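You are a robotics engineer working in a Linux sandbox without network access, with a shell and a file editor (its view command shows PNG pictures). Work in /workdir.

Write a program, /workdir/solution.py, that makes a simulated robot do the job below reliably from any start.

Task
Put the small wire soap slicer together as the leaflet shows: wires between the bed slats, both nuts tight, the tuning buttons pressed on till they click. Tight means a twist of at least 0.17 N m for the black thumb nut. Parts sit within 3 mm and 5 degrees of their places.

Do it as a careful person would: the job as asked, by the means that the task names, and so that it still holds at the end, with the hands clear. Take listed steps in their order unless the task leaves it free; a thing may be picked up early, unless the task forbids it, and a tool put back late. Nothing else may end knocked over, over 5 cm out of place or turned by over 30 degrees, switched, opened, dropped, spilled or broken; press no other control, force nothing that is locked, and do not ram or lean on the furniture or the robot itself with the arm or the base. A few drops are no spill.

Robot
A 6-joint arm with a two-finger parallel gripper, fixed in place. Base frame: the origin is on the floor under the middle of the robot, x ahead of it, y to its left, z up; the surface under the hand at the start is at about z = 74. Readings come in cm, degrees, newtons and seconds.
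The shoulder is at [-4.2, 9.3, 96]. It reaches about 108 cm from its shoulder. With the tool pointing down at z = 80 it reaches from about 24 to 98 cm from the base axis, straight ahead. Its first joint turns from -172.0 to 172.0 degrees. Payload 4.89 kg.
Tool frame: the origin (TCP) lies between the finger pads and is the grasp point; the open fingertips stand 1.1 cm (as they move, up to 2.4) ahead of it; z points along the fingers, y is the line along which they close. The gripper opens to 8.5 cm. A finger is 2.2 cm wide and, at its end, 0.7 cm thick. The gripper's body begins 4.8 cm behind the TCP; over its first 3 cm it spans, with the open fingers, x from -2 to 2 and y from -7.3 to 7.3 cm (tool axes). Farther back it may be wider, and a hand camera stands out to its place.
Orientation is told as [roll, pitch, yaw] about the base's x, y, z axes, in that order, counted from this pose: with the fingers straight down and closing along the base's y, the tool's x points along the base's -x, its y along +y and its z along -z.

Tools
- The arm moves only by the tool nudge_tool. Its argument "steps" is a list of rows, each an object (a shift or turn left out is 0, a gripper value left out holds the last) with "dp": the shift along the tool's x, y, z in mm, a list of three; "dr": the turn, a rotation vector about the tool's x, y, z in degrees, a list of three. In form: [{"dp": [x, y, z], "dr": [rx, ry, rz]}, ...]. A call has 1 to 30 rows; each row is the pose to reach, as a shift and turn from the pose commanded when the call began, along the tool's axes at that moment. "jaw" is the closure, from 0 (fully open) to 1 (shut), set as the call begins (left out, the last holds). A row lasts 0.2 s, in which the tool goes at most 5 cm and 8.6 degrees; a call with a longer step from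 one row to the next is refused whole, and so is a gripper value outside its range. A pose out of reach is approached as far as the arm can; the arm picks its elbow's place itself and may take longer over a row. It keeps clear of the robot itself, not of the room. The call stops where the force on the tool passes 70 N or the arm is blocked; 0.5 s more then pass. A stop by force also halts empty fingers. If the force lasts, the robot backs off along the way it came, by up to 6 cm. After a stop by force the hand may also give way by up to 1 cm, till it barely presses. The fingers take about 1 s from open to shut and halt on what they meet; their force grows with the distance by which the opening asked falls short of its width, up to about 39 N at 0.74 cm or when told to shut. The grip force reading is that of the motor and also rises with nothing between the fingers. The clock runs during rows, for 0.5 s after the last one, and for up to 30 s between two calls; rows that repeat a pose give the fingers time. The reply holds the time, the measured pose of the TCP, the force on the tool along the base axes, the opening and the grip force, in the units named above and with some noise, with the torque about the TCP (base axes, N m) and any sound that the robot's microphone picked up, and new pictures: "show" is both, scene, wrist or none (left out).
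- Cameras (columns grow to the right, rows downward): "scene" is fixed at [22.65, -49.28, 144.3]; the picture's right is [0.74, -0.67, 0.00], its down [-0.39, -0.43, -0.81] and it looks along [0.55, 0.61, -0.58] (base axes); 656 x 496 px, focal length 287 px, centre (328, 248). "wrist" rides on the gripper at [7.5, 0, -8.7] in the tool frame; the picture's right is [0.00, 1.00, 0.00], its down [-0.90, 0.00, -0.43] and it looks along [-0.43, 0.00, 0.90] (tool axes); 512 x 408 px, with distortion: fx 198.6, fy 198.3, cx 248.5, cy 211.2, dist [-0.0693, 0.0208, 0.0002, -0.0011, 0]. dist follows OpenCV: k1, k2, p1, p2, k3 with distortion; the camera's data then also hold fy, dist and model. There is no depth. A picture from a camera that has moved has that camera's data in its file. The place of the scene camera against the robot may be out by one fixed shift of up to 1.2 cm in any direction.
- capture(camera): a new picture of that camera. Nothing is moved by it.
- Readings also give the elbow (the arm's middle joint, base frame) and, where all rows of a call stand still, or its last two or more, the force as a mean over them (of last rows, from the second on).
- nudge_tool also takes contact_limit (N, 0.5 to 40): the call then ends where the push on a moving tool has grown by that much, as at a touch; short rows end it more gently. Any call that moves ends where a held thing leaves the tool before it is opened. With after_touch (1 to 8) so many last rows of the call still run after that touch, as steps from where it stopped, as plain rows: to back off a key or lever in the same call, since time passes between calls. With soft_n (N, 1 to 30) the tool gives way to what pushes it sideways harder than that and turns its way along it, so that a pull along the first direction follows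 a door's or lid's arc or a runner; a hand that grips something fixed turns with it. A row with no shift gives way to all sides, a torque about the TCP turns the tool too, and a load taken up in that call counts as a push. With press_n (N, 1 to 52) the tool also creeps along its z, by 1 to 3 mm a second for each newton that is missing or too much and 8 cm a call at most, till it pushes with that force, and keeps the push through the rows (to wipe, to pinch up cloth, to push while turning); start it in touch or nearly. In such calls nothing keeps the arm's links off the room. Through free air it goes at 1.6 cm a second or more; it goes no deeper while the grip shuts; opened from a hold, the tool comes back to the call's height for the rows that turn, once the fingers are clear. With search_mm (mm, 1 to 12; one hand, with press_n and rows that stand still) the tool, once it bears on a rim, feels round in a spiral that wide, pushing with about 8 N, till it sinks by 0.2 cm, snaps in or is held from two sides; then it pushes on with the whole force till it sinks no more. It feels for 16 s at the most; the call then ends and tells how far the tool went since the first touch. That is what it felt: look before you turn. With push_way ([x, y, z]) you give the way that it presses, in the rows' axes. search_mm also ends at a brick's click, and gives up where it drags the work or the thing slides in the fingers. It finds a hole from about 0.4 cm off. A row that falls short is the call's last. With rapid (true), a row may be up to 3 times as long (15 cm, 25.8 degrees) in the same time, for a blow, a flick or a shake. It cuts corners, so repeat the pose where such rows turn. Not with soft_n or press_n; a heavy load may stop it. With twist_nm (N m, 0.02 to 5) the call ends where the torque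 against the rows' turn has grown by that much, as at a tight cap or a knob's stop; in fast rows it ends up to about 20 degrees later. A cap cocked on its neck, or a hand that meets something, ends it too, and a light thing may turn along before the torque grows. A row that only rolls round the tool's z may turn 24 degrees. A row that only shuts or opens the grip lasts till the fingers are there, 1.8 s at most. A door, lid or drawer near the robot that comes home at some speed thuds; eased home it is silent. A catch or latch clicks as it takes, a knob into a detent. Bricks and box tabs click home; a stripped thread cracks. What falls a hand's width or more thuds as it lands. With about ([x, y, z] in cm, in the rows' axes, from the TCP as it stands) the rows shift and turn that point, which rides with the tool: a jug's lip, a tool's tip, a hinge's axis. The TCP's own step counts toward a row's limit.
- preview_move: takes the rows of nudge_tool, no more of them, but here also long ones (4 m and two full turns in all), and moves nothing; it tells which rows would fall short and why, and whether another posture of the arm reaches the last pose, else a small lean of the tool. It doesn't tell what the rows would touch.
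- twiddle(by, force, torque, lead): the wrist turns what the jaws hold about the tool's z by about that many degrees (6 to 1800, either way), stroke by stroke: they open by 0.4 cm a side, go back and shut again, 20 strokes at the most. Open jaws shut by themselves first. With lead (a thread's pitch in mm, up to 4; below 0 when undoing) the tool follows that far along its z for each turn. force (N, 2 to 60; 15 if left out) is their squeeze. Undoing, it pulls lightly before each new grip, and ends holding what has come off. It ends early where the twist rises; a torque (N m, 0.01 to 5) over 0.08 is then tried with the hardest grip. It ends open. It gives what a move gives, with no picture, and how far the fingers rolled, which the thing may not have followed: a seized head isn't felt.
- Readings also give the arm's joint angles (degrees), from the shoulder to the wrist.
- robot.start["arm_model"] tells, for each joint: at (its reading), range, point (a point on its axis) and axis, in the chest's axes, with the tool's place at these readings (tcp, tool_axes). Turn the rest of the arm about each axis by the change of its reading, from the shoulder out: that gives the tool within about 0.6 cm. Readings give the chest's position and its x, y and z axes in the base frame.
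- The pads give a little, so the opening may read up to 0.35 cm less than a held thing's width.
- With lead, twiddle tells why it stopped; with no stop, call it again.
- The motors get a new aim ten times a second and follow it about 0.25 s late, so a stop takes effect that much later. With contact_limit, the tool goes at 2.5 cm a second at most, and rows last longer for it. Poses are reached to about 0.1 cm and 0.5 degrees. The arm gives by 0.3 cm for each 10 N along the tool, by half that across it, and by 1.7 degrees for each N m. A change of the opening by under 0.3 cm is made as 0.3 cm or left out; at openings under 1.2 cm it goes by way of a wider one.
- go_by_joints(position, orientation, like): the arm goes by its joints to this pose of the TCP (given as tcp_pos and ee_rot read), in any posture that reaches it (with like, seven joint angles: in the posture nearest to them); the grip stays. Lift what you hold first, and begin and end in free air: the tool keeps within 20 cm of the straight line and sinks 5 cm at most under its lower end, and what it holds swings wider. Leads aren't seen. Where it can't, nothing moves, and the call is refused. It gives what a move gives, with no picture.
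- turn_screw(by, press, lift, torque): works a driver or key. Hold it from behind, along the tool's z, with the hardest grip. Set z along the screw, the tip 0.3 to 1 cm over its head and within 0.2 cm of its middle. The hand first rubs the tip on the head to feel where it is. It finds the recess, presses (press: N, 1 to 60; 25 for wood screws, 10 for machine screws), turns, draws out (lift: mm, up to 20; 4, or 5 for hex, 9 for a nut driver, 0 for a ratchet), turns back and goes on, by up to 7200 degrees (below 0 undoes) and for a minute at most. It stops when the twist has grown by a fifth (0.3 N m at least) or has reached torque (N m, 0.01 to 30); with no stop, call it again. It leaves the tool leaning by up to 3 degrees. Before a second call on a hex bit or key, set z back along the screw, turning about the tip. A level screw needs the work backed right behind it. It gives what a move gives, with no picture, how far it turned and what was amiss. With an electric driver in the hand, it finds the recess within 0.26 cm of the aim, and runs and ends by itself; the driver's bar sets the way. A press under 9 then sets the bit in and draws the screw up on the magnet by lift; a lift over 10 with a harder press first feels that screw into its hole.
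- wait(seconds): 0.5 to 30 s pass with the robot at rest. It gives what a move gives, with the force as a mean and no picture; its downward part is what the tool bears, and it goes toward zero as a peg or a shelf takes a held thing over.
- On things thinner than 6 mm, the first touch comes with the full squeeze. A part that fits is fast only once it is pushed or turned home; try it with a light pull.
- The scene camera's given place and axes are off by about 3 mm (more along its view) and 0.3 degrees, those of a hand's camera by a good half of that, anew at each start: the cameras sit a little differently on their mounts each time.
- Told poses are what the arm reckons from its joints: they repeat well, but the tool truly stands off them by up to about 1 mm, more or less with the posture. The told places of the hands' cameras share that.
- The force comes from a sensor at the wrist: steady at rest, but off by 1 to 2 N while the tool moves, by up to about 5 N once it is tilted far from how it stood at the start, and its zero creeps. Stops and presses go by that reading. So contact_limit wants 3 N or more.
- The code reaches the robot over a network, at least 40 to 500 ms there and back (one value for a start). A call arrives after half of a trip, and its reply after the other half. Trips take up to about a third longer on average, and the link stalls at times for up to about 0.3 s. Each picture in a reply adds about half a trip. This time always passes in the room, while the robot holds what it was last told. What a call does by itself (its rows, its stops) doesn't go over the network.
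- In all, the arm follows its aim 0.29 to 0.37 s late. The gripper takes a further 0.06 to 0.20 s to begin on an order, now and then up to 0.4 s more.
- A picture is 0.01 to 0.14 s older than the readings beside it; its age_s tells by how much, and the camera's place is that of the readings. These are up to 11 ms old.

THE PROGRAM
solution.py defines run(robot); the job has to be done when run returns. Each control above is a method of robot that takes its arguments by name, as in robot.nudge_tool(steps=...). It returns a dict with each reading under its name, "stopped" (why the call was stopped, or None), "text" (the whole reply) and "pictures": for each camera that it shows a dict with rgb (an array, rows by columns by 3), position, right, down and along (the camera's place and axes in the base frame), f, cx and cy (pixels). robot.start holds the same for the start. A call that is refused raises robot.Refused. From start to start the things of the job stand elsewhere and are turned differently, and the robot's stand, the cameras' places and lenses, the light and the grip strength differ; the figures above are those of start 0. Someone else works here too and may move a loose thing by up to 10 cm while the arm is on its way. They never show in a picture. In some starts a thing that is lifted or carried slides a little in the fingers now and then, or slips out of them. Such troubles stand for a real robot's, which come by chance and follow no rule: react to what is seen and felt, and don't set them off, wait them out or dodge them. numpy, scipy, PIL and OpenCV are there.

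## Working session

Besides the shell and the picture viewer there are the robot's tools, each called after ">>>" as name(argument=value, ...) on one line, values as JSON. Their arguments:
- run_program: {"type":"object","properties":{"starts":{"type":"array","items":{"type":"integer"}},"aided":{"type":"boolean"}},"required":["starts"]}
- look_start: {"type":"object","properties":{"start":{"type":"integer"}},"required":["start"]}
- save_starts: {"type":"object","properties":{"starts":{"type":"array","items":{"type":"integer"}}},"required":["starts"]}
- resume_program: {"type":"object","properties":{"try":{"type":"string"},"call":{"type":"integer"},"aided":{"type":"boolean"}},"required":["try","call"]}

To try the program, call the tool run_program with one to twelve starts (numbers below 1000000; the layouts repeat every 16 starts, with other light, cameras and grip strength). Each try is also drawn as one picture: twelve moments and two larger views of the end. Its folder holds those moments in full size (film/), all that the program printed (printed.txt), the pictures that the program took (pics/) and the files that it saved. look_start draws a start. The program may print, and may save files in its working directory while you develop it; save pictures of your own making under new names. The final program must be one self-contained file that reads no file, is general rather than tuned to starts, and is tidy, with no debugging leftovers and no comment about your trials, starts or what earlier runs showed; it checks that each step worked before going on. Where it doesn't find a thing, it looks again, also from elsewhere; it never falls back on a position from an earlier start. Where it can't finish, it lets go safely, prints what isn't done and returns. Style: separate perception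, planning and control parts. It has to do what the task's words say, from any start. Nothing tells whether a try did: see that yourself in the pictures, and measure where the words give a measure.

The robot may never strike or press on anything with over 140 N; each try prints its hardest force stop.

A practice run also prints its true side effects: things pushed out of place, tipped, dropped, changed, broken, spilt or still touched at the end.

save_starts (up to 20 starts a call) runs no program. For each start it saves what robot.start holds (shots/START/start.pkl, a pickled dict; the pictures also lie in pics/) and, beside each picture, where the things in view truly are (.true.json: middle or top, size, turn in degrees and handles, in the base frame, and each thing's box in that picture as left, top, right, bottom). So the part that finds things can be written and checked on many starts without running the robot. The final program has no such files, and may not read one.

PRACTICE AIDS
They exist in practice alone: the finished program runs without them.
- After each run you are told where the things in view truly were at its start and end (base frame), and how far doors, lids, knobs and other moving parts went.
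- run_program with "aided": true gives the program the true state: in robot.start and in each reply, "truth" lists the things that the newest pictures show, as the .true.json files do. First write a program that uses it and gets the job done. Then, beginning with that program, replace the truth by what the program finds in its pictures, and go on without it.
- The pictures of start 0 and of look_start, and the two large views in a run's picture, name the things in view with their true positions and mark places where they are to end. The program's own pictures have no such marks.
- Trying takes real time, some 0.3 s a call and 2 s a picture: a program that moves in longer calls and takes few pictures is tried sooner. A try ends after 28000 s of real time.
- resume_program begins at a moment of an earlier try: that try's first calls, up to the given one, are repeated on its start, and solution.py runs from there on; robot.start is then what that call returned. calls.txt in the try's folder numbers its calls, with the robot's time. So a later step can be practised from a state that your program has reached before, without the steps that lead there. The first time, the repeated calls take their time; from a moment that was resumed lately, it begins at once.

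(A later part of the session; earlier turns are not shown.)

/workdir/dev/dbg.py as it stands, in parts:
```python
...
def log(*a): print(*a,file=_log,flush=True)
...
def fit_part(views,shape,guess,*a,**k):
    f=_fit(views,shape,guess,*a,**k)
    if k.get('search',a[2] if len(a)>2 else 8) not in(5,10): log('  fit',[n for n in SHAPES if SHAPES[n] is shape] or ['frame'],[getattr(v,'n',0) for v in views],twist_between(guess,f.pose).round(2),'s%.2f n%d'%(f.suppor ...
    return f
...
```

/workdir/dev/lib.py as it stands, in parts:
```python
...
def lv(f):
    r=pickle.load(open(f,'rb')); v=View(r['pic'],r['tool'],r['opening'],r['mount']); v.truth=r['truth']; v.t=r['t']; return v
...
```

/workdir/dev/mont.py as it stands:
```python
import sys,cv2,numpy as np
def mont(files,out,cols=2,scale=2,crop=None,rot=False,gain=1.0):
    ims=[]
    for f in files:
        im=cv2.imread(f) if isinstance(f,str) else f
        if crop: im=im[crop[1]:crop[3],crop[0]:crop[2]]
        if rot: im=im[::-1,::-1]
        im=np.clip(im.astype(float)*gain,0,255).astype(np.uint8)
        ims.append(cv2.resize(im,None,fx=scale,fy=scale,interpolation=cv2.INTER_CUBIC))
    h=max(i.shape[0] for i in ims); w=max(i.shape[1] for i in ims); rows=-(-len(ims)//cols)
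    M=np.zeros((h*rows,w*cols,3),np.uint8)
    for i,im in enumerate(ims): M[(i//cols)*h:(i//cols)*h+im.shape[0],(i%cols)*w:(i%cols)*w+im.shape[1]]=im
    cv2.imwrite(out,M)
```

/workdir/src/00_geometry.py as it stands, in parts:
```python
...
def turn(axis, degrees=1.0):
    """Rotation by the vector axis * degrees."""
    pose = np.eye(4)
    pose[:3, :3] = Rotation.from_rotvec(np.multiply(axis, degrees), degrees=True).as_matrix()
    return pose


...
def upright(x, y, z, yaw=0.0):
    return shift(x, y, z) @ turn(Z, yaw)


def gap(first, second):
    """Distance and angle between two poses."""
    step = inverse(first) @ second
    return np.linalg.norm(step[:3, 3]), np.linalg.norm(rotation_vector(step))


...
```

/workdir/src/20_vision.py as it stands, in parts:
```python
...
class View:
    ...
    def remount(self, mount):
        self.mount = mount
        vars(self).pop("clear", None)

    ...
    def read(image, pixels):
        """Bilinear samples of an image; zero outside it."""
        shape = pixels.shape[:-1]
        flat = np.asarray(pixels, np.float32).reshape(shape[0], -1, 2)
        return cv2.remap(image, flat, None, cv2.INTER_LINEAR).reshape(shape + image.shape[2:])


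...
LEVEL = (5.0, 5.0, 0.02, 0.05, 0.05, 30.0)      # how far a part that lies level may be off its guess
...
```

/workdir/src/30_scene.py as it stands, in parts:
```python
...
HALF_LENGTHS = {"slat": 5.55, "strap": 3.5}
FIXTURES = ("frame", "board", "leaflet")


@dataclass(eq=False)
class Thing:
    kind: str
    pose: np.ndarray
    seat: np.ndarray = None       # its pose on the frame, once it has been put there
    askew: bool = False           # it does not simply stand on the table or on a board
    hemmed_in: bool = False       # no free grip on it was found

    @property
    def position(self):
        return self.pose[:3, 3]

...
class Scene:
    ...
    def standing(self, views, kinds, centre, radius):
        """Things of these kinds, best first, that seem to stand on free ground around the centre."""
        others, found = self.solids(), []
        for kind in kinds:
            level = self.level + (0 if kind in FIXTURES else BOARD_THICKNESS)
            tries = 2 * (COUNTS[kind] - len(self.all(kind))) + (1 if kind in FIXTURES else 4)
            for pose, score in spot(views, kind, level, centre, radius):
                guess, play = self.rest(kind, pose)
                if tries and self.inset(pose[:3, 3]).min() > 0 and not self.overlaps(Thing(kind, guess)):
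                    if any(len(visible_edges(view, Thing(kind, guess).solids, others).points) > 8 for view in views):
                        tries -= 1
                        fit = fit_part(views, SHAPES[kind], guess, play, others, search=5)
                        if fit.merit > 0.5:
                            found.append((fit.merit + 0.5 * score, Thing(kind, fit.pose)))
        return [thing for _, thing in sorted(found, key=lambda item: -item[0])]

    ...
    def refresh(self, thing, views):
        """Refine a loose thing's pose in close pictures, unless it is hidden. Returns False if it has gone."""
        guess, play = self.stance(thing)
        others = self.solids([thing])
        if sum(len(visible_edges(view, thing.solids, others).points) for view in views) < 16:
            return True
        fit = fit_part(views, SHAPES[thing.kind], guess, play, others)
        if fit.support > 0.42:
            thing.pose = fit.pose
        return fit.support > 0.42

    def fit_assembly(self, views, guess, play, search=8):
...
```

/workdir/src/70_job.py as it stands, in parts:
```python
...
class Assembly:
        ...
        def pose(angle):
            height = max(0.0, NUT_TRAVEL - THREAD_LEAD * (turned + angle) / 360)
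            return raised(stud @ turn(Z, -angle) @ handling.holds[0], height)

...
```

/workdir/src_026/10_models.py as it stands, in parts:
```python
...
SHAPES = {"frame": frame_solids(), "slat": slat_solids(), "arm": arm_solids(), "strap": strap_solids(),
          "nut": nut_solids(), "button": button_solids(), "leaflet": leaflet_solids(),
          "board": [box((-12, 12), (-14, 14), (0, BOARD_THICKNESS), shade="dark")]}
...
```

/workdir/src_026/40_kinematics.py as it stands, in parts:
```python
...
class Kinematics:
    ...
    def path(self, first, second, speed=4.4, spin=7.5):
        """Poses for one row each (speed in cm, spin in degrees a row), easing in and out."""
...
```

```bash
cd /workdir && cat dev/lib.py; sed -n 1,400p src/20_vision.py | sed -n 150,333p; cat src/10_models.py
```

```text
import glob,pickle,sys,json,os,time
sys.path.insert(0,'/workdir/dev')
from mont import mont
for _f in sorted(glob.glob('/workdir/src/*.py')): exec(compile(open(_f).read(),_f,'exec'))
np.set_printoptions(precision=3,suppress=True,linewidth=160)
def tool_of(r):
    T=shift(*r['tcp_pos']); T[:3,:3]=Rotation.from_euler('xyz',r['ee_rot'],degrees=True).as_matrix()@np.diag([-1.,1,-1]); return T
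def old_view(f,opening=8.5):
    r=pickle.load(open(f,'rb')); v=View(r['pictures']['wrist'],np.eye(4),opening); v.tool=v.told@inverse(LENS); return v
def draw(view,items,scale=3,crop=None,mask=False,gain=1.0,others=()):
    im=np.clip(view.rgb[...,::-1]*gain,0,255).astype(np.uint8)
    if mask: im[view.clear<.5]=(im[view.clear<.5]*.6+[0,0,90]).astype(np.uint8)
    im=cv2.resize(im,None,fx=scale,fy=scale,interpolation=cv2.INTER_CUBIC)
    P=[]
    for shape,pose in items:
        e=visible_edges(view,[s.moved(pose) for s in shape],others)
        if not len(e.points): continue
        m,w=match_edges(view,e,1.5)
        for p,mm,ww in zip(e.pixels,m,w):
            q=(p+.5)*scale-.5; P.append(q)
            cv2.circle(im,(int(q[0]*16),int(q[1]*16)),16,(0,0,255) if ww>.5 and abs(mm)<1 else (255,0,0),-1,cv2.LINE_AA,4)
    if crop=='auto' and P:
        P=np.array(P); lo=np.maximum(P.min(0)-12*scale,0).astype(int); hi=(P.max(0)+12*scale).astype(int); im=im[lo[1]:hi[1],lo[0]:hi[0]]
    elif crop and crop!='auto': im=im[crop[1]*scale:crop[3]*scale,crop[0]*scale:crop[2]*scale]
    return im
def show(p): return '[%.3f %.3f %.3f | yaw %.2f lean %.2f]'%(*p[:3,3],bearing(p[:3,0]),lean(p))
def lv(f):
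    r=pickle.load(open(f,'rb')); v=View(r['pic'],r['tool'],r['opening'],r['mount']); v.truth=r['truth']; v.t=r['t']; return v
NAMES={'slicer frame':'frame','four wire arm':'arm','bed slat':'slat','bearing strap':'strap','black thumb nut':'nut','tuning button':'button','slicer arm board':'board','slicer parts board':'board','soap slicer leaflet':'leaflet'}
def tr(views):
    T={}
    for v in views:
        for t in v.truth or []:
            if t['name'] in NAMES: T[(NAMES[t['name']],tuple(np.round(t['centre'][:2])))]=upright(*t['centre'][:2],t['foot_top_z'][0],t['yaw'])
    R={}
    for (k,_),p in T.items(): R.setdefault(k,[]).append(p)
    return R
def survey(n): return [lv(f) for f in sorted(glob.glob('/workdir/runs/0[12][09]_start%d/v*.pkl'%n))]

def visible_edges(view, solids, others=(), spacing=0.3):
    """Edges of the solids that neither they, the other solids nor the hand hide."""
    eye = view.eye
    columns = [(np.zeros((0, 3)),) * 3 + (np.zeros(0, int),) * 2]
    for solid in solids:
        if solid.trim != "none":
            trace = cylinder_edges if solid.cylinder else box_edges
            for points, tangents, outward, shade in trace(solid, apply(inverse(solid.pose), eye), spacing):
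                axes = solid.pose[:3, :3].T
                columns.append((apply(solid.pose, points), tangents @ axes, outward @ axes,
                                np.full(len(points), SHADES.index(shade)), np.full(len(points), len(columns))))
    points, tangents, outward, shades, runs = (np.concatenate(column) for column in zip(*columns))
    pixels = view.project(points)
    along = unit(view.project(points + 0.01 * tangents) - pixels)
    normals = along[:, ::-1] * (1, -1)
    normals *= np.sign((normals * (view.project(points + 0.01 * outward) - pixels)).sum(axis=1, keepdims=True))
    edges = Edges(points, pixels, normals, shades, runs)
    if not len(points):
        return edges
    keep = view.read(view.clear, pixels) > 0.99
    keep &= ~Solids(solids).blocks(eye, points + 0.1 * unit(eye - points), -0.09)
    keep &= ~Solids(others).blocks(eye, points + 0.5 * unit(eye - points), 0.08)
    beyond = points + outward * 0.012 * np.linalg.norm(eye - points, axis=1, keepdims=True)
    painted = Solids([solid for solid in (*solids, *others) if solid.shade == "teal"])
    keep &= ~(painted.blocks(eye, 2 * beyond - eye) & (shades == SHADES.index("teal")))
    return edges.only(keep)


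PROFILE_STEP = 0.5


def edge_strength(view, edges, offsets):
    """How well the picture shows each edge at these distances (pixels) along its normal."""
    steps = np.concatenate([[offsets[0] - (offsets[1] - offsets[0])], offsets,
                            [offsets[-1] + (offsets[1] - offsets[0])]])
    line = edges.pixels[:, None] + steps[None, :, None] * edges.normals[:, None]
    along = edges.normals[:, None, ::-1] * (0.9, -0.9)
    rgb = sum(view.read(view.smooth, line + k * along) for k in (-1, 0, 1)) / 3
    span = steps[2] - steps[0]
    drop = (rgb[:, :-2] - rgb[:, 2:]) / span
    level = rgb.mean(axis=(1, 2))[:, None] + 25.0
    by_shade = (np.linalg.norm(drop, axis=2) / math.sqrt(3) / level,
                (drop[..., 1] - drop[..., 0]) * 1.3 / level,
                drop @ (0.15, 0.25, 0.6) / level,
                -drop.mean(axis=2) / level)
    return np.maximum(np.choose(edges.shades[:, None], by_shade), 0.0) * view.read(view.clear, line[:, 1:-1])


def edge_peaks(view, edges, reach):
    """Offsets along the normals, the edge strength there, and a weight for each of its peaks."""
    offsets = np.arange(-math.ceil(reach / PROFILE_STEP) - 1, math.ceil(reach / PROFILE_STEP) + 2) * PROFILE_STEP
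    strength = edge_strength(view, edges, offsets)
    peaks = np.zeros_like(strength)
    peaks[:, 1:-1] = (strength[:, 1:-1] >= strength[:, :-2]) & (strength[:, 1:-1] > strength[:, 2:])
    return offsets, strength, peaks * np.clip((strength - 0.012) / 0.04, 0, 1)


def match_edges(view, edges, reach):
    """Distance (pixels) from each sample to the picture's best edge nearby, and a weight for it."""
    offsets, strength, peaks = edge_peaks(view, edges, reach)
    merit = strength * (peaks > 0) * np.exp(-0.5 * (offsets / reach) ** 2)
    rows, best = np.arange(len(merit)), merit[:, 1:-1].argmax(axis=1) + 1
    before, peak, after = (strength[rows, best + k] for k in (-1, 0, 1))
    between = 0.5 * (before - after) / np.minimum(before - 2 * peak + after, -1e-9)
    return offsets[best] + PROFILE_STEP * np.clip(between, -1, 1), peaks[rows, best]


def pixel_slopes(view, edges):
    """How far each sample moves along its normal (pixels) when it shifts by 1 cm along x, y, z."""
    return np.column_stack([((view.project(edges.points + 0.01 * axis) - edges.pixels) * edges.normals).sum(axis=1)
                            for axis in (X, Y, Z)]) / 0.01


def twist_slopes(slopes, points, pose):
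    """The same for shifts (cm) along and turns (degrees) about a pose's own axes."""
    axes = pose[:3, :3]
    return np.hstack([slopes @ axes, np.radians(np.cross(points - pose[:3, 3], slopes)) @ axes])


def twisted(pose, twist):
    return pose @ shift(*twist[:3]) @ turn(twist[3:])


def twist_between(first, second):
    step = inverse(first) @ second
    return np.concatenate([step[:3, 3], rotation_vector(step)])


@dataclass
class Fit:
    pose: np.ndarray
    support: float        # the share of the visible edges that the pictures bear out
    count: int

    @property
    def merit(self):
        """The support, discounted where it rests on few edges."""
        return self.support * self.count / (self.count + 8)


LEVEL = (5.0, 5.0, 0.02, 0.05, 0.05, 30.0)      # how far a part that lies level may be off its guess
MOUNT = (0.3, 0.3, 0.3, 0.2, 0.2, 0.2)          # and the camera off its told place
EDGE_NOISE, RUN_NOISE = 0.5, 0.2                # pixels, of one sample and of a whole edge
MODEL_NOISE = 0.025


def search_pose(views, shape, guess, play, others, reach, spacing):
    """The pose within reach (pixels) of the guess at which most edges agree with the pictures."""
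    solids = [solid.moved(guess) for solid in shape]
    slopes, tables = [], []
    for view in views:
        edges = visible_edges(view, solids, others, spacing)
        if len(edges.points):
            slopes.append(twist_slopes(pixel_slopes(view, edges), edges.points, guess))
            offsets, _, peaks = edge_peaks(view, edges, 1.5 * reach)
            tables.append(peaks)
    if not slopes:
        return guess
    slopes, table, play = np.vstack(slopes), np.vstack(tables), np.array(play)
    random = np.random.default_rng(0)
    twists = np.zeros((1, 6))
    for jitter, blur in ((reach / 2.5, 1.0 + reach / 8), (reach / 6, 1.3), (0.7, 0.9), (0.3, 0.7)):
        spread = np.linalg.inv(slopes.T @ slopes / len(slopes) / jitter ** 2 + np.diag(play ** -2.0))
        twists = np.vstack([twists, np.repeat(twists, 1500 // len(twists), axis=0)])
        twists[-1500:] += random.standard_normal((1500, 6)) @ np.linalg.cholesky(spread).T
        nearness = np.exp(-0.5 * ((offsets[:, None] - offsets) / blur) ** 2)
        merit = np.minimum(table @ nearness, 1.0)
        merit[:, [0, -1]] = 0.0
        columns = np.clip(np.rint((twists @ slopes.T - offsets[0]) / PROFILE_STEP), 0, len(offsets) - 1)
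        scores = merit[np.arange(len(merit)), columns.astype(int)].mean(axis=1)
        twists = twists[np.argsort(0.005 * ((twists / play) ** 2).sum(axis=1) - scores)[:30]]
    return twisted(guess, twists[0])


def robust_step(rows, misses, weights, runs, scales, reach, stiffness, drift):
    """Least squares that shuns outliers and lets each run of samples be off as a whole."""
    members = sparse.csr_matrix((np.ones(len(runs)), (np.unique(runs, return_inverse=True)[1], np.arange(len(runs)))))
    slack = RUN_NOISE ** 2 + (MODEL_NOISE * (members @ scales) / (members @ np.ones(len(runs)))) ** 2
    data = np.column_stack([rows, misses])
    step = np.zeros(len(drift))
    for share in (0.8, 0.5, 0.35, 0.3):
        trust = weights / (1 + ((misses - rows @ step) / (share * reach)) ** 2) ** 2 / EDGE_NOISE ** 2
        sums = members @ (data * trust[:, None])
        moments = data.T @ (data * trust[:, None]) - sums.T @ (sums / (members @ trust + 1 / slack)[:, None])
        step = np.linalg.solve(moments[:-1, :-1] + np.diag(stiffness), moments[:-1, -1] - stiffness * drift)
    return step


def fit_part(views, shape, guess, play=LEVEL, others=(), search=8, reaches=(2.5, 1.5, 1.5), spacing=0.3,
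             calibrate=False):
    """Refine a part's pose so that its edges fall on those in the pictures.

    The play gives the spread of the pose about the guess, along and about its own axes.
    With calibrate, the camera's mount is refined too and written into the views.
    """
    pose = search_pose(views, shape, guess, play, others, search, 1.5 * spacing) if search else guess
    mount, swell = views[0].mount, 0.0
    stiffness = 1 / np.array([*play, *(MOUNT if calibrate else (1e-6,) * 6), 0.15]) ** 2
    for reach in reaches:
        solids = [solid.moved(pose) for solid in shape]
        columns = []
        for number, view in enumerate(views):
            edges = visible_edges(view, solids, others, spacing)
            if len(edges.points):
                slopes = pixel_slopes(view, edges)
                rows = np.hstack([twist_slopes(slopes, edges.points, pose),
                                  -twist_slopes(slopes, edges.points, view.camera), np.ones((len(slopes), 1))])
                columns.append((rows, *match_edges(view, edges, reach), edges.runs + 10000 * number,
                                np.linalg.norm(slopes, axis=1)))
        if not columns:
            return Fit(guess, 0.0, 0)
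        rows, misses, weights, runs, scales = (np.concatenate(column) for column in zip(*columns))
        misses = misses - swell
        drift = np.concatenate([twist_between(guess, pose), twist_between(np.eye(4), mount) * calibrate, [swell]])
        step = robust_step(rows, misses, weights, runs, scales, reach, stiffness, drift)
        pose, swell = twisted(pose, step[:6]), swell + step[12]
        if calibrate:
            mount = twisted(mount, step[6:12])
            for view in views:
                view.remount(mount)
    return Fit(pose, float((weights * (np.abs(misses - rows @ step) < 1.0)).mean()), len(misses))


# ======================================================================================
# The kit and the hand
# ======================================================================================

SIDES = (-1, 1)
PITCH = 2.86                   # between neighbouring slats, and between wires
RAIL_X = 10.4
BAR_YS = (-4.4, 2.4)           # the frame's cross bars, which carry the slat pins
BED_Z, PAD_Z, BLOCK_Z, STUD_Z = 2.2, 2.6, 4.0, 5.6
DOWEL_Y, AXLE_Y, STUD_Y = 4.7, 6.4, 9.9
SLAT_HOLE_YS = (-3.04, 3.76)
SLAT_STOP_YS = (-5.55, -4.85)
SLAT_STOP_Z = 3.8
PLATE = 0.9                    # thickness of a slat and of a strap
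ARM_BAR_Y = 8.1
HANDLE_ZS = (10.85, 12.4)
TUNER_ZS = (2.2, 3.1)
KNOB_HEIGHT = 1.5              # of a nut and of a button
BOARD_THICKNESS = 0.8
LEAFLET_FOOT, LEAFLET_RIDGE = 9.6, (0, 4.5, 26.5)


def hole(x, y, z, radius):
    """The mouth of a hole; one at height zero opens downward."""
    return post(x, y, (z - 0.1 if z else 0.1, z), radius, trim="hole", shade="light")


def frame_solids():
    tube, block = dict(shade="teal", fillet=0.25), dict(shade="teal", fillet=0.08)
    solids = [box((-9.4, 9.4), (y - 1.1, y + 1.1), (0.3, BED_Z + 0.04), **tube) for y in BAR_YS]
    solids += [post(PITCH * k, y, (BED_Z, BED_Z + 0.7), 0.3, fillet=0.08) for k in range(-2, 3) for y in BAR_YS]
    for side in SIDES:
        x, xs = side * RAIL_X, (side * 9.43, side * 11.21)
        solids += [box((side * 9.31, side * 11.5), (-11.2, 11.2), (0.3, BED_Z + 0.03), **tube),
                   box(xs, (3.8, AXLE_Y - 0.58), (BED_Z, BLOCK_Z), **block),
                   box(xs, (AXLE_Y + 0.58, 10.8), (BED_Z, BLOCK_Z), **block),
                   box(xs, (AXLE_Y - 0.58, AXLE_Y + 0.58), (BED_Z, 2.8), trim="none", shade="teal"),
                   box((side * 9.36, side * 11.2), (-10.68, -8.92), (BED_Z, PAD_Z), shade="dark", fillet=0.05),
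                   post(x, DOWEL_Y, (BLOCK_Z, BLOCK_Z + 0.62), 0.29, fillet=0.08),
                   post(x, STUD_Y, (BLOCK_Z, STUD_Z), 0.27, fillet=0.08)]
    return solids


def slat_solids():
    return [box((-1.3, 1.3), (SLAT_STOP_YS[1], 5.55), (0, PLATE), trim="creases", shade="light"),
            box((-1.28, 1.28), SLAT_STOP_YS, (0, SLAT_STOP_Z), shade="light", fillet=0.1),
            *(hole(0, y, z, 0.315) for y in SLAT_HOLE_YS for z in (0, PLATE))]


def arm_solids():
    tube = dict(shade="teal", fillet=0.2)
    solids = [box((-10.8, 10.8), (-ARM_BAR_Y - 0.92, -ARM_BAR_Y + 0.92), (0.05, 1.6), **tube),
              box((-9.42, 9.42), (ARM_BAR_Y - 0.78, ARM_BAR_Y + 0.78), (0.05, 1.6), **tube),
              box((-8.3, 8.3), (-0.78, 0.78), HANDLE_ZS, **tube)]
    for k in range(4):
        solids += [post(PITCH * (k - 1.5), -ARM_BAR_Y, (1.6, TUNER_ZS[0]), 0.775),
                   post(PITCH * (k - 1.5), -ARM_BAR_Y, TUNER_ZS, 0.28, trim="none")]
    for side in SIDES:
        bow = [(ARM_BAR_Y * math.cos(a), 5.0 + 6.65 * math.sin(a)) for a in np.linspace(0, math.pi, 15)]
        bow = [(side * 8.4, y, z) for y, z in [(ARM_BAR_Y, 1.5), *bow, (-ARM_BAR_Y, 1.5)]]
        solids += [rod(start, end, 0.67, trim="sides", shade="teal") for start, end in zip(bow, bow[1:])]
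        solids.append(rod((side * 9.4, ARM_BAR_Y, 0.8), (side * 11.25, ARM_BAR_Y, 0.8), 0.47))
    return solids


def strap_solids():
    return [box((-0.79, 0.79), (-3.49, 3.49), (0, PLATE), trim="creases"),
            *(hole(0, side * (STUD_Y - DOWEL_Y) / 2, z, 0.35) for side in SIDES for z in (0, PLATE))]


def nut_solids():
    return [post(0, 0, (0.5, KNOB_HEIGHT), 1.23, shade="dark", fillet=0.08), post(0, 0, (0, 0.5), 0.6, shade="dark"),
            *(hole(0, 0, z, 0.31) for z in (0, KNOB_HEIGHT))]


def button_solids():
    return [post(0, 0, (0, KNOB_HEIGHT), 0.9, shade="dark", fillet=0.15)]


def leaflet_solids():
    return [beam((0, side * LEAFLET_FOOT, 0), LEAFLET_RIDGE, 21.0, 0.1, shade="light",
                 trim="outline" if side < 0 else "none") for side in SIDES]


SHAPES = {"frame": frame_solids(), "slat": slat_solids(), "arm": arm_solids(), "strap": strap_solids(),
          "nut": nut_solids(), "button": button_solids(), "leaflet": leaflet_solids(),
          "board": [box((-12, 12), (-14, 14), (0, BOARD_THICKNESS), shade="dark")]}

COUNTS = {"frame": 1, "arm": 1, "leaflet": 1, "board": 2, "slat": 5, "strap": 2, "nut": 2, "button": 4}

ARM_SEAT = shift(0, AXLE_Y - ARM_BAR_Y, PAD_Z)
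SEATS = {      # where the parts belong on the frame, in the leaflet's order
    "slat": [shift(PITCH * k, BAR_YS[0] - SLAT_HOLE_YS[0], BED_Z) for k in range(-2, 3)],
    "arm": [ARM_SEAT],
    "strap": [shift(side * RAIL_X, (DOWEL_Y + STUD_Y) / 2, BLOCK_Z) for side in SIDES],
    "nut": [shift(side * RAIL_X, STUD_Y, BLOCK_Z + PLATE) for side in SIDES],
    "button": [ARM_SEAT @ shift(PITCH * (k - 1.5), -ARM_BAR_Y, TUNER_ZS[0] + 0.05) for k in range(4)]}


@lru_cache
def body(kind):
    """A part's solids as one group, and points in and on them."""
    solids = [solid for solid in SHAPES[kind] if solid.trim != "hole"]
    return Solids(solids), np.vstack([skin(solids, 1.0), [solid.pose[:3, 3] for solid in solids]])


@lru_cache
def middle(kind):
    points = body(kind)[1]
    return (points.min(axis=0) + points.max(axis=0)) / 2


UPRIGHT = np.eye(4)
STANCES = {    # the ways in which a part can lie on a flat top
    "slat": [UPRIGHT, turn(Y, 90), turn(Y, -90), turn(X, -15) @ turn(Y, 180)],
    "arm": [UPRIGHT],
    "strap": [UPRIGHT, turn(Y, 90)],
    "nut": [UPRIGHT, turn(X, 38), turn(X, 90), turn(X, 180)],
    "button": [UPRIGHT, turn(X, 90), turn(X, 180)]}
ROUND = ("nut", "button")


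def lying(kind, stance, point, yaw=0.0):
    """The pose of a part that lies in this stance with its middle over a point."""
    pose = turn(Z, yaw) @ stance @ shift(*-middle(kind))
    return shift(*point) @ shift(z=-apply(pose, body(kind)[1])[:, 2].min()) @ pose


def flipped(kind, pose):
    """The pose with top and bottom exchanged."""
    return pose @ shift(*middle(kind)) @ turn(Y, 180) @ shift(*-middle(kind))


FULL_OPENING = 8.5
LENS = shift(7.5, 0, -8.8) @ turn(Y, -25.4) @ turn(Z, 90)   # the wrist camera in the tool frame


def fingertip(opening):
    """How far the fingertips stand ahead of the TCP; the finger links swing on an arc."""
    return math.sqrt(5.75 ** 2 - (opening / 2 - 0.57) ** 2) - 3.3


def hand_solids(opening):
    """The fingers with their links and the gripper's body, in the tool frame."""
    half, tip = opening / 2, fingertip(opening)
    swing = math.radians(47 * (1 - opening / FULL_OPENING) - 7)
    solids = [post(0, 0, (-19, -8.6), 3.8), box((-3.0, 3.0), (-3.4, 3.4), (-8.6, -6.1))]
    for side in SIDES:
        knuckle = (0, side * (half + 0.75), tip - 4.45)
        heel = (0, side * (half + 2.5), tip - 5.1)
        crank = (0, side * (3.06 + 3.17 * math.cos(swing)), -8.35 + 3.17 * math.sin(swing))
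        solids += [box((-1.1, 1.1), (side * half, side * (half + 0.7)), (tip - 3.8, tip)),
                   box((-0.75, 0.75), (side * (half + 0.7), side * (half + 1.25)), (tip - 4.5, tip - 1.2)),
                   rod(np.subtract(knuckle, 1.8 * X), np.add(knuckle, 1.8 * X), 0.55),
                   rod(np.subtract(heel, 1.35 * X), np.add(heel, 1.35 * X), 0.55),
                   beam(knuckle, heel, 0.75, 0.6), beam(heel, crank, 1.35, 0.55),
                   beam((0, side * 1.32, -7.75), knuckle, 1.95, 0.6),
                   beam((0, side * 3.06, -8.35), crank, 1.0, 0.7)]
    return solids


HOUSINGS = [box((-1.8, 1.8), (-1.7, 1.7), (-2.8, 0.0)).moved(LENS),
            box((-5.4, -3.5), (-1.6, 1.6), (-12.2, -8.0)), post(0, 0, (-32, -20), 6.0)]


@lru_cache
def hand_points(opening):
    solids = hand_solids(opening)
    return np.vstack([skin(solids[2:], 0.7), skin(solids[:2] + HOUSINGS, 1.6)])
```

```bash
cd /workdir && cat > dev/t7.py <<'EOF'
import sys,re
sys.path.insert(0,'/workdir/dev')
from lib import *
# margin of the right way round over the wrong one, in the survey pictures
for d in sorted(glob.glob('/workdir/runs/028_start*')):
    L=open(d+'/log.txt').read().split('\n')
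    i=[k for k,l in enumerate(L) if l.startswith('mount')][0]
    things=[]
    for l in L[i+1:i+25]:
        m=re.match(r'    (\w+) \[(\S+) (\S+) (\S+)\|(\S+) ',l)
        if m: things.append(Thing(m[1],upright(*map(float,m.groups()[1:]))))
    V=[lv(d+'/v%03d.pkl'%k) for k in range(1,6)]
    mount=lv(d+'/v010.pkl').mount
    for v in V: v.remount(mount)
    out=[]
    for t in things:
        if t.kind in('frame','arm','slat'):
            others=[s for o in things if o.kind in ('frame','leaflet') and o is not t for s in o.solids]
            a=fit_part(V,SHAPES[t.kind],t.pose,LEVEL,others,search=5); b=fit_part(V,SHAPES[t.kind],t.pose@turn(Z,180),LEVEL,others,search=5)
            out.append('%s %.2f/%.2f'%(t.kind[0],a.merit,b.merit))
    print(d[-7:],' '.join(out),flush=True)
EOF
python dev/t7.py
```

```text
start80 f 0.87/0.30 s 0.88/0.74 s 0.87/0.72 s 0.87/0.72 s 0.87/0.70 s 0.78/0.63 a 0.86/0.69
start81 f 0.89/0.70 s 0.88/0.69 s 0.86/0.68 s 0.83/0.66 s 0.81/0.66 s 0.82/0.65 a 0.92/0.76
start82 f 0.86/0.34 s 0.92/0.69 s 0.89/0.70 s 0.86/0.69 s 0.82/0.64 s 0.81/0.59 a 0.91/0.80
start83 f 0.88/0.30 s 0.90/0.70 s 0.87/0.65 s 0.86/0.66 s 0.83/0.66 s 0.78/0.62 a 0.93/0.81
start84 f 0.89/0.32 s 0.87/0.71 s 0.87/0.69 s 0.85/0.68 s 0.83/0.68 s 0.81/0.64 a 0.86/0.78
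start85 f 0.87/0.32 s 0.92/0.77 s 0.91/0.75 s 0.88/0.73 s 0.86/0.69 s 0.81/0.66 a 0.86/0.74
start86 f 0.88/0.33 s 0.92/0.75 s 0.91/0.75 s 0.86/0.72 s 0.84/0.70 s 0.79/0.64 a 0.86/0.74
start87 f 0.87/0.30 s 0.85/0.69 s 0.86/0.64 s 0.85/0.68 s 0.84/0.67 s 0.83/0.67 a 0.88/0.73
start88 f 0.91/0.38 s 0.90/0.71 s 0.89/0.69 s 0.86/0.70 s 0.83/0.66 s 0.80/0.66 a 0.93/0.82
start91 f 0.88/0.35 s 0.90/0.72 s 0.89/0.73 s 0.87/0.73 s 0.84/0.68 s 0.84/0.70 a 0.88/0.78
start94 f 0.89/0.31 s 0.89/0.67 s 0.87/0.65 s 0.83/0.60 s 0.83/0.62 s 0.80/0.62 a 0.79/0.94
start95 f 0.88/0.36 s 0.87/0.71 s 0.86/0.72 s 0.84/0.65 s 0.81/0.67 s 0.80/0.62 a 0.86/0.71
```

```bash
cd /workdir && cat > dev/t8.py <<'EOF'
import sys,re
sys.path.insert(0,'/workdir/dev')
from lib import *
for d in sorted(glob.glob('/workdir/runs/028_start*')):
    L=open(d+'/log.txt').read().split('\n'); out=[]; pick=False
    for l in L:
        if l.startswith('> '): pick=l.startswith(('> pick arm','> pick slat'))
        m=re.match(r"  fit \['(\w+)'\] \[([\d, ]+)\].* s(\S+) n\d+ \[(\S+) (\S+) (\S+)\|(\S+) (\S+)\]",l)
        if pick and m and float(m[8])<1:
            V=[lv(d+'/v%03d.pkl'%int(k)) for k in m[2].split(',')]; p=upright(*map(float,m.groups()[3:7]))
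            a=fit_part(V,SHAPES[m[1]],p); b=fit_part(V,SHAPES[m[1]],p@turn(Z,180))
            out.append('%s %.2f/%.2f'%(m[1][0],a.merit,b.merit))
    print(d[-7:],' '.join(out),flush=True)
EOF
python dev/t8.py
```

```text
start80 s 0.75/0.60 s 0.71/0.58 s 0.83/0.71 s 0.79/0.68 s 0.77/0.66 a 0.82/0.68
start81 s 0.90/0.78 s 0.88/0.78 s 0.87/0.77 s 0.93/0.78 s 0.87/0.76 a 0.84/0.66
start82 s 0.89/0.76 s 0.90/0.77 s 0.90/0.77 s 0.90/0.76 s 0.89/0.76 a 0.82/0.62
start83 s 0.80/0.68 s 0.90/0.77 s 0.91/0.78 s 0.89/0.77 s 0.90/0.77 a 0.90/0.59
start84 s 0.84/0.71 s 0.85/0.71 s 0.80/0.65 s 0.76/0.64 s 0.86/0.76 a 0.87/0.70
start85 s 0.89/0.77 s 0.90/0.77 s 0.91/0.76 s 0.92/0.76 s 0.91/0.76 a 0.83/0.65
start86 s 0.90/0.78 s 0.89/0.77 s 0.89/0.76 s 0.90/0.77 s 0.90/0.77 a 0.84/0.60
start87 s 0.80/0.65 s 0.79/0.64 s 0.77/0.63 s 0.72/0.61 s 0.74/0.62 s 0.81/0.67 a 0.87/0.71
start88 s 0.91/0.77 s 0.92/0.76 s 0.91/0.78 s 0.91/0.78 s 0.91/0.78 a 0.87/0.67
start91 s 0.89/0.80 s 0.92/0.80 s 0.89/0.80 s 0.93/0.80 s 0.92/0.80 a 0.84/0.70
start94 s 0.90/0.77 s 0.90/0.76 s 0.91/0.77 s 0.91/0.77 s 0.92/0.77 a 0.62/0.88
start95 s 0.90/0.76 s 0.07/0.05 s 0.89/0.76 s 0.90/0.77 s 0.90/0.76 s 0.90/0.76 a 0.88/0.71
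```

```bash
cd /workdir && grep -n "install button" runs/028_start81/log.txt; awk '/> install button/{n++} n==3{print}' runs/028_start81/log.txt | cut -c1-210; awk '/> install strap/{n++} n==2{print} /> install nut/{exit}' runs/028_start82/log.txt | cut -c1-210
```

```text
454:> install button [-4.29 -9.80 4.85|0.0 0.0]
492:> install button [-1.43 -9.80 4.85|0.0 0.0]
528:> install button [1.43 -9.80 4.85|0.0 0.0]
566:> install button [4.29 -9.80 4.85|0.0 0.0]
> install button [1.43 -9.80 4.85|0.0 0.0]
> mount button[31.97 70.78 74.75|0.0 0.0] [1.43 -9.80 4.85|0.0 0.0]
> pick button[31.97 70.78 74.75|0.0 0.0]
    #333 903s nudge21 {'jaw': 0.68} z7.99 F[-0.3  0.1 -0.5] Tz0.00 w2.68 g0 
    #334 904s nudge1 {'show': 'wrist'} z7.99 F[-0.5  0.1 -0.5] Tz0.00 w2.68 g0 
  fit ['button'] [47] [-0.03  0.02 -0.   -0.   -0.    0.  ] s0.93 n38 [31.94 70.80 74.74|0.0 0.0]
    #335 906s nudge3  z5.52 F[-0.4 -0.1 -0.5] Tz0.00 w2.68 g0 
    #336 908s nudge5 {'contact_limit': 6} z3.50 F[-0.7  0.2 -0.9] Tz0.00 w2.68 g0 
    #337 910s nudge3 {'jaw': 1.0} z3.50 F[-0.4  0.1 -0.8] Tz0.00 w1.80 g27 
    #338 911s nudge3  z5.95 F[-0.8  0.3 -1.4] Tz-0.03 w1.80 g27 
> lower_onto [1.43 -9.80 4.85|30.0 0.0]
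    #339 917s nudge21  z9.67 F[-0.4  0.1 -0.7] Tz0.00 w1.80 g27 
    #340 918s nudge1 {'show': 'wrist'} z9.70 F[-0.5  0.  -0.7] Tz0.00 w1.80 g27 
  fit ['button'] [48] [-0.14  0.02 -0.03 -0.01 -0.1   0.  ] s0.54 n13 [58.75 45.68 80.91|-18.5 0.1]
  fit ['button'] [48] [ 0.06  0.03  0.24 -0.02  0.21 -0.  ] s1.00 n13 [58.94 45.63 80.59|-18.5 0.3]
  fit ['frame'] [48] [-0.03  0.04  0.02 -0.   -0.02  0.04] s0.76 n909 [65.29 53.23 73.96|-48.8 0.0]
    #341 920s go_by  z9.72 F[-0.1  0.1 -0.5] Tz0.02 w1.80 g27 
    #342 922s nudge9 {'contact_limit': 5} z8.29 F[-0.8 -0.8 -0.7] Tz0.01 w1.80 g27 ["stopped in row 9: the force on the tool changed by as much as was asked; the commanded pose now lies on the row's line, as fa
< lower_onto 0.37 [ 0.04 -0.03  0.37  0.09 -0.17  0.17]
> release
    #343 924s go_by  z8.33 F[-0.7 -0.3 -0.3] Tz0.01 w1.80 g26 
    #344 925s nudge3 {'jaw': 0.68} z8.33 F[-0.6 -0.2 -0.6] Tz0.00 w2.72 g0 
    #345 927s nudge3  z11.79 F[-1.2  0.2 -1.1] Tz-0.02 w2.72 g0 
> press_button [1.43 -9.80 4.85|30.0 0.0]
    #346 929s nudge3 {'jaw': 1.0} z11.79 F[-1.   0.5 -1.2] Tz-0.02 w0.00 g21 
    #347 930s go_by  z10.04 F[-1.2  0.4 -0.8] Tz0.01 w0.00 g21 
    #348 933s nudge7 {'contact_limit': 4} z8.91 F[-0.8  0.6  0.1] Tz0.01 w0.00 g17 ["stopped in row 7: the force on the tool changed by as much as was asked; the commanded pose now lies on the row's line, as fa
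    #349 934s go_by  z8.91 F[-0.6  0.2 -0.3] Tz0.01 w0.00 g17 
    #350 935s nudge1  z8.90 F[-1.  0.  3.] Tz0.02 w0.00 g17 
    #351 936s nudge1  z8.87 F[-1.8 -0.7  9.3] Tz0.02 w0.00 g17 
    #352 937s nudge1  z8.85 F[-2.5  0.3 13.1] Tz0.01 w0.00 g17 
    #353 938s nudge1  z8.79 F[-2.7 -2.8 15.9] Tz0.01 w0.00 g17 ['heard: snap']
    #354 940s nudge1  z9.18 F[-0.7  0.1 -0.4] Tz0.01 w0.00 g21 
    #355 941s nudge3  z12.19 F[-1.2 -0.1 -1. ] Tz-0.02 w0.00 g21 
< press_button True
    #356 942s nudge1 {'show': 'wrist'} z12.19 F[-1.1 -0.  -1.1] Tz-0.02 w0.00 g21 
  fit ['frame'] [49] [ 0.02 -0.06  0.08 -0.01 -0.07 -0.2 ] s0.78 n1087 [65.26 53.18 74.02|-49.0 0.1]
< mount True
> install strap [10.40 7.30 4.00|0.0 0.0]
> mount strap[66.87 25.54 74.77|70.2 0.0] [10.40 7.30 4.00|0.0 0.0]
> pick strap[66.87 25.54 74.77|70.2 0.0]
    #111 256s nudge22 {'jaw': 0.69} z7.85 F[-0.5 -0.2  1.1] Tz0.01 w2.61 g0 
    #112 257s nudge1 {'show': 'wrist'} z7.87 F[-0.4 -0.3  0.9] Tz0.01 w2.61 g0 
  fit ['strap'] [30] [ 0.04  0.01  0.   -0.    0.    0.13] s1.00 n96 [66.88 25.58 74.78|70.3 0.0]
    #113 258s nudge3  z5.36 F[ 0.  -0.2  0.6] Tz0.00 w2.61 g0 
    #114 260s nudge5 {'contact_limit': 6} z3.32 F[-0.3 -0.9  1.1] Tz-0.02 w2.61 g0 
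    #115 262s nudge3 {'jaw': 1.0} z3.33 F[-0.2 -0.7  1.2] Tz0.00 w1.58 g31 
    #116 263s nudge3  z5.84 F[-0.4 -0.1 -0.6] Tz-0.02 w1.58 g31 
> lower_onto [10.40 7.30 4.00|0.0 0.0]
    #117 267s nudge15  z8.96 F[ 0.2 -0.1 -0.3] Tz0.00 w1.58 g31 
    #118 268s nudge1 {'show': 'wrist'} z8.96 F[ 0.2 -0.2 -0.3] Tz0.00 w1.58 g31 
  fit ['strap'] [31] [ 0.   -0.14  0.02  1.89  0.01 -0.17] s0.76 n74 [76.32 47.85 80.42|-50.6 2.1]
  fit ['strap'] [31] [ 0.   -0.06  0.46  3.81  0.01 -0.2 ] s0.83 n70 [76.39 47.90 80.26|-50.6 4.0]
  fit ['frame'] [31] [-0.01 -0.03 -0.01 -0.02 -0.02  0.09] s0.82 n464 [64.10 51.29 73.97|-50.3 0.0]
    #119 270s go_by  z8.51 F[ 0.  -0.3  0.2] Tz-0.02 w1.58 g32 
    #120 271s nudge10 {'contact_limit': 5} z8.11 F[-1.1 -0.7 -0.5] Tz-0.01 w1.58 g30 ["stopped in row 3: the force on the tool changed by as much as was asked; the commanded pose now lies on the row's line, as 
< lower_onto 1.7 [ 0.03 -0.03  1.7  -0.2  -0.18  0.15]
    #121 272s go_by  z8.90 F[ 0.   0.4 -0.1] Tz-0.03 w1.58 g30 
> lower_onto [10.40 7.30 4.00|0.0 0.0]
    #122 274s nudge3  z8.80 F[-0.4  0.3  0.5] Tz-0.01 w1.58 g30 
    #123 275s nudge1 {'show': 'wrist'} z8.81 F[-0.4  0.4  0.6] Tz-0.01 w1.58 g31 
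  fit ['strap'] [32] [ 0.02 -0.   -0.01  0.2   0.03 -0.11] s0.82 n70 [76.40 47.90 80.35|-50.3 0.2]
  fit ['strap'] [32] [ 0.02  0.1   0.41  2.37  0.03 -0.09] s0.86 n70 [76.47 47.96 80.17|-50.3 2.3]
  fit ['frame'] [32] [-0.02  0.01  0.   -0.   -0.01  0.01] s0.84 n481 [64.10 51.31 73.98|-50.3 0.0]
    #124 276s go_by  z8.58 F[0.2 0.3 0.2] Tz-0.01 w1.58 g31 
    #125 279s nudge10 {'contact_limit': 5} z6.94 F[ 0.1 -0.1  1.9] Tz-0.01 w1.58 g31 ["stopped in row 9: the force on the tool changed by as much as was asked; the commanded pose now lies on the row's line, as 
< lower_onto 0.5 [-0.03 -0.08  0.5   0.09 -0.15  0.04]
    #126 280s go_by  z6.94 F[ 0.3 -0.1  1.4] Tz0.00 w1.58 g30 
    #127 286s nudge2 {'press_n': 8, 'search_mm': 3} z6.56 F[0.5 0.2 7.6] Tz-0.04 w1.58 g31 ['the tool went since the first touch: [-0.03, -0.14, -0.31]', 'stopped in row 2: it sank and bears again, or is held f
> release
    #128 287s go_by  z6.55 F[ 0.1 -0.4  0.4] Tz-0.03 w1.58 g31 
    #129 288s nudge3 {'jaw': 0.69} z6.55 F[ 0.3 -0.4  0.6] Tz-0.03 w2.61 g0 
    #130 290s nudge3  z10.05 F[-0.1 -0.2  0.1] Tz-0.03 w2.61 g0 
    #131 291s nudge1 {'show': 'wrist'} z10.03 F[-0.1 -0.1  0.1] Tz-0.04 w2.61 g0 
  fit ['frame'] [33] [ 0.01 -0.05 -0.01  0.   -0.01 -0.29] s0.83 n696 [64.07 51.28 73.97|-50.6 0.0]
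  fit ['strap'] [33] [ 0.07  0.05 -0.    0.22  0.08  0.15] s0.82 n79 [76.39 47.85 77.98|-50.4 0.2]
< mount True
> install nut [-10.40 9.90 4.90|0.0 0.0]
```

```bash
cd /workdir && python - <<'EOF'
import re
p='src/30_scene.py'; s=open(p).read()
s=s.replace('''FIXTURES = ("frame", "board", "leaflet")

''','''FIXTURES = ("frame", "board", "leaflet")
TWO_ENDED = ("frame", "arm", "slat")            # these look much the same when turned end for end


def fit_standing(views, kind, guess, play, others, search=8):
    """Fit a standing part; a two-ended one is turned end for end if that fits clearly better."""
    fit = fit_part(views, SHAPES[kind], guess, play, others, search)
    if kind in TWO_ENDED:
        other_way = fit_part(views, SHAPES[kind], guess @ turn(Z, 180), play, others, search)
        if other_way.merit > fit.merit + 0.03:
            return other_way
    return fit

''')
s=s.replace('''fit = fit_part(views, SHAPES[kind], guess, play, others, search=5)
                        if fit.merit > 0.5:''','''fit = fit_standing(views, kind, guess, play, others, search=5)
                        if fit.merit > 0.5:''')
s=s.replace('''        fit = fit_part(views, SHAPES[thing.kind], guess, play, others)
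        if fit.support > 0.42:
            thing.pose = fit.pose
        return fit.support > 0.42
''','''        fit = fit_standing(views, thing.kind, guess, play, others)
        there = fit.support > 0.42 and gap(guess, fit.pose)[1] < 90
        if there:
            thing.pose = fit.pose
        return there
''')
open(p,'w').write(s)
EOF
grep -n "fit_standing" src/*.py; cat dev/t6.py; cat src/60_hand.py src/40_kinematics.py
```

```text
src/30_scene.py:15:def fit_standing(views, kind, guess, play, others, search=8):
src/30_scene.py:190:                        fit = fit_standing(views, kind, guess, play, others, search=5)
src/30_scene.py:259:        fit = fit_standing(views, thing.kind, guess, play, others)
exec(open('/workdir/dev/t4.py').read().split("if __name__=='__main__':\n  sc,pl")[0])
for d in sorted(glob.glob('runs/023*'))+sorted(glob.glob('runs/027*'))[1:]:
    sc,pl=setup(d); out=[]; t0=time.time()
    if pl.least_reach(sc.frame.pose)<EASY_REACH: sc.move_frame(pl.nearer_frame_pose())
    for kind,seats in SEATS.items():
        for seat in seats:
            th=min(sc.loose(kind),key=lambda t:gap(t.pose,sc.frame.pose@seat)[0]); first=pl.stroke(seat,[th])[0] if kind=='nut' else 0
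            tr_=pl.transfer(th,seat@turn(Z,first),kind!='nut')
            if kind not in('slat','arm'):
                g=pl.grip(th,tr_.spin,tr_.hold); ih=inverse(tr_.hold); pts=np.vstack([hand_points(HANDLING[kind].width),apply(ih,body(kind)[1])])
                a=pl.drawn_in(backed(g.pose,2.5)); w=[a]+pl.route(a,raised(sc.frame.pose@tr_.seat@tr_.hold,HANDLING[kind].hover),pts,th)
                out.append('%s%.0f%s'%(kind[0],max(p[2,3] for p in w)-sc.level,'*' if len(w)>4 else ''))
            th.seat=tr_.seat; th.pose=sc.frame.pose@th.seat
    print(d[-2:],' '.join(out),'inset %.0f'%sc.inset(sc.frame.position)[1],'%.0fs'%(time.time()-t0))
# ======================================================================================
# Control: the hand
# ======================================================================================

SINKING_SPEED = 2.4      # cm a row; slow enough to stop gently on something unforeseen


class Hand:
    """Moves the tool to poses in the base frame and keeps the latest readings."""

    def __init__(self, robot):
        self.robot, self.reading = robot, robot.start
        self.kinematics = Kinematics(robot.start)
        self.aim, self.aim_known = self.pose, True
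        self.mount = np.eye(4)
        self.clicks = 0

    @property
    def pose(self):
        pose = shift(*self.reading["tcp_pos"])
        pose[:3, :3] = Rotation.from_euler("xyz", self.reading["ee_rot"], degrees=True).as_matrix()
        return pose @ POINTING_DOWN

    @property
    def opening(self):
        return float(np.clip(self.reading["width"], 0.0, FULL_OPENING))

    @property
    def force(self):
        return np.array(self.reading.get("mean force", self.reading["ft_force"]), float)

    def call(self, control, **arguments):
        try:
            self.reading = control(**arguments)
        except self.robot.Refused as refusal:
            raise Mishap(f"the robot refused a move ({refusal})") from refusal
        heard = [line for line in self.reading["text"].splitlines() if line.startswith("heard")]
        self.clicks += any("snap" in line or "click" in line for line in heard)

    def follow(self, poses, opening=None, **options):
        """Go through the poses, one row each. Returns why the robot stopped early, or None."""
        if opening is not None:
            options["jaw"] = float(np.clip(1 - opening / FULL_OPENING, 0.0, 1.0))
        if not self.aim_known:
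            self.jump(self.aim)
        while poses:
            back = inverse(self.aim)
            count = next((k for k, pose in enumerate(poses[:30]) if gap(self.aim, pose)[1] > 150), 30)
            steps = [back @ pose for pose in poses[:count]]
            rows = [{"dp": (10 * step[:3, 3]).tolist(), "dr": rotation_vector(step).tolist()} for step in steps]
            self.call(self.robot.nudge_tool, steps=rows, **options)
            self.aim, poses = poses[len(steps) - 1], poses[count:]
            distance, angle = gap(self.aim, self.pose)
            stopped = self.reading["stopped"] or ("fell short" if distance > 3.5 or angle > 6.0 else None)
            if stopped or "press_n" in options:
                self.aim, self.aim_known = self.pose, False
                return stopped
        return None

    def move(self, *goals, speed=4.4, **options):
        """Go straight from goal to goal."""
        poses = [self.aim]
        for goal in goals:
            sinking = poses[-1][2, 3] - goal[2, 3] > 0.5
            poses += self.kinematics.path(poses[-1], goal, min(speed, SINKING_SPEED) if sinking else speed)
        return self.follow(poses[1:], **options)

    def jump(self, goal):
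        """Go by the joints to a pose nearby, after which the commanded pose is known exactly."""
        angles = Rotation.from_matrix((goal @ POINTING_DOWN)[:3, :3]).as_euler("xyz", degrees=True)
        self.call(self.robot.go_by_joints, position=goal[:3, 3].tolist(), orientation=angles.tolist(),
                  like=list(self.reading["joint angles"]))
        self.aim, self.aim_known = self.pose if self.reading["stopped"] else goal, True

    def touch_down(self, end, height, limit):
        """Sink from this height to a little below a pose, stopping at a touch of so many newtons."""
        return self.follow([raised(end, step) for step in np.arange(height, -0.3, -0.2)], contact_limit=limit)

    def rest(self, rows=2, **options):
        return self.follow([self.aim] * rows, **options)

    def look(self):
        self.rest(1, show="wrist")
        return View(self.reading["pictures"]["wrist"], self.pose, self.opening, self.mount)


# ======================================================================================
# Planning: what the arm can reach, and paths between poses
# ======================================================================================

POINTING_DOWN = turn(Y, 180)
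JOINT_RADIUS = 6.5


def hand_pose(position, yaw):
    """The hand pointing down with its camera facing the heading yaw."""
    return upright(*position, yaw) @ POINTING_DOWN


def raised(pose, height):
    return shift(z=height) @ pose


def backed(pose, distance):
    """The hand drawn back along its fingers."""
    return pose @ shift(z=-distance)


class Kinematics:
    """Closed-form postures of the six-joint arm, elbow up and wrist above the tool."""
    ROLL_LIMIT = 165.0

    def __init__(self, start):
        model = start["arm_model"]
        points, axes = np.array(model["point"], float), np.array(model["axis"], float)
        chest, across = np.array(start["chest position"], float), axes[1]

        def span(first, second):
            return np.linalg.norm(np.cross(second - first, across))

        self.base = chest + points[0] * (1, 1, 0) + points[1] * Z
        self.upper, self.fore = span(points[1], points[3]), span(points[3], points[4])
        wrist = points[5] + axes[5] * ((points[6] - points[5]) @ axes[5])
        self.offset = (wrist - points[0]) @ across
        self.link = span(points[4], wrist)
        self.hand = np.linalg.norm(np.array(model["tcp"]) - wrist)

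    def _wrist(self, tool):
        """The wrist's place as seen from the base, the first joint's angle, and the wrist's two other axes."""
        wrist = tool[:3, 3] - self.hand * tool[:3, 2] - self.base
        radius = max(math.hypot(wrist[0], wrist[1]), self.offset + 1.0)
        pan = bearing(wrist) - math.degrees(math.asin(self.offset / radius))
        across = turn(Z, pan)[:3, 1]
        return wrist, pan, across, unit(np.cross(tool[:3, 2], across))

    def posture(self, tool):
        """The first joint's angle, the last joint's angle, and the reach (cm) to spare."""
        wrist, pan, across, outward = self._wrist(tool)
        stretch = np.linalg.norm(np.cross(wrist - self.link * outward, across))
        roll = math.degrees(math.atan2(outward @ tool[:3, 1], -outward @ tool[:3, 0]))
        return pan, roll, min(self.upper + self.fore - 0.25 - stretch, stretch - 22.0)

    def joints(self, tool):
        """The middles of the wrist's three housings, from the hand back to the forearm."""
        wrist, _, across, outward = self._wrist(tool)
        return self.base + np.cumsum([wrist, -self.link * outward, -self.offset * across], axis=0)

    def spare(self, tool):
        """Reach to spare (cm); negative where the pose is out of reach or the last joint at its end."""
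        _, roll, reach = self.posture(tool)
        return reach if abs(roll) <= self.ROLL_LIMIT else -abs(roll) / 10

    def between(self, first, second, share):
        """A pose on the way from first to second, along which the last joint never wraps round."""
        tilts, yaws = [], []
        for pose in (first, second):
            axis = np.cross(-Z, pose[:3, 2])
            tilts.append(unit(axis) * math.degrees(math.atan2(np.linalg.norm(axis), -pose[2, 2])))
            yaw = bearing((turn(-tilts[-1]) @ pose)[:3, 0] * -1)
            pan, roll, _ = self.posture(pose)
            yaws.append(pan - roll + wrap(yaw - pan + roll))
        position, tilt, yaw = ((1 - share) * a + share * b for a, b in ((first[:3, 3], second[:3, 3]), tilts, yaws))
        return shift(*position) @ turn(tilt) @ turn(Z, yaw) @ POINTING_DOWN

    def path(self, first, second, speed=4.4, spin=7.5):
        """Poses for one row each (speed in cm, spin in degrees a row), easing in and out."""
        samples = [self.between(first, second, share) for share in np.linspace(0, 1, 9)]
        angle = sum(gap(a, b)[1] for a, b in zip(samples, samples[1:]))
        rows = max(gap(first, second)[0] / speed, angle / spin)
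        weights = np.ones(max(1, math.ceil(rows + (1 if rows > 0.3 else 0))))
        weights[[0, -1]] = 0.5
        return [self.between(first, second, share) for share in np.cumsum(weights) / weights.sum()]
```

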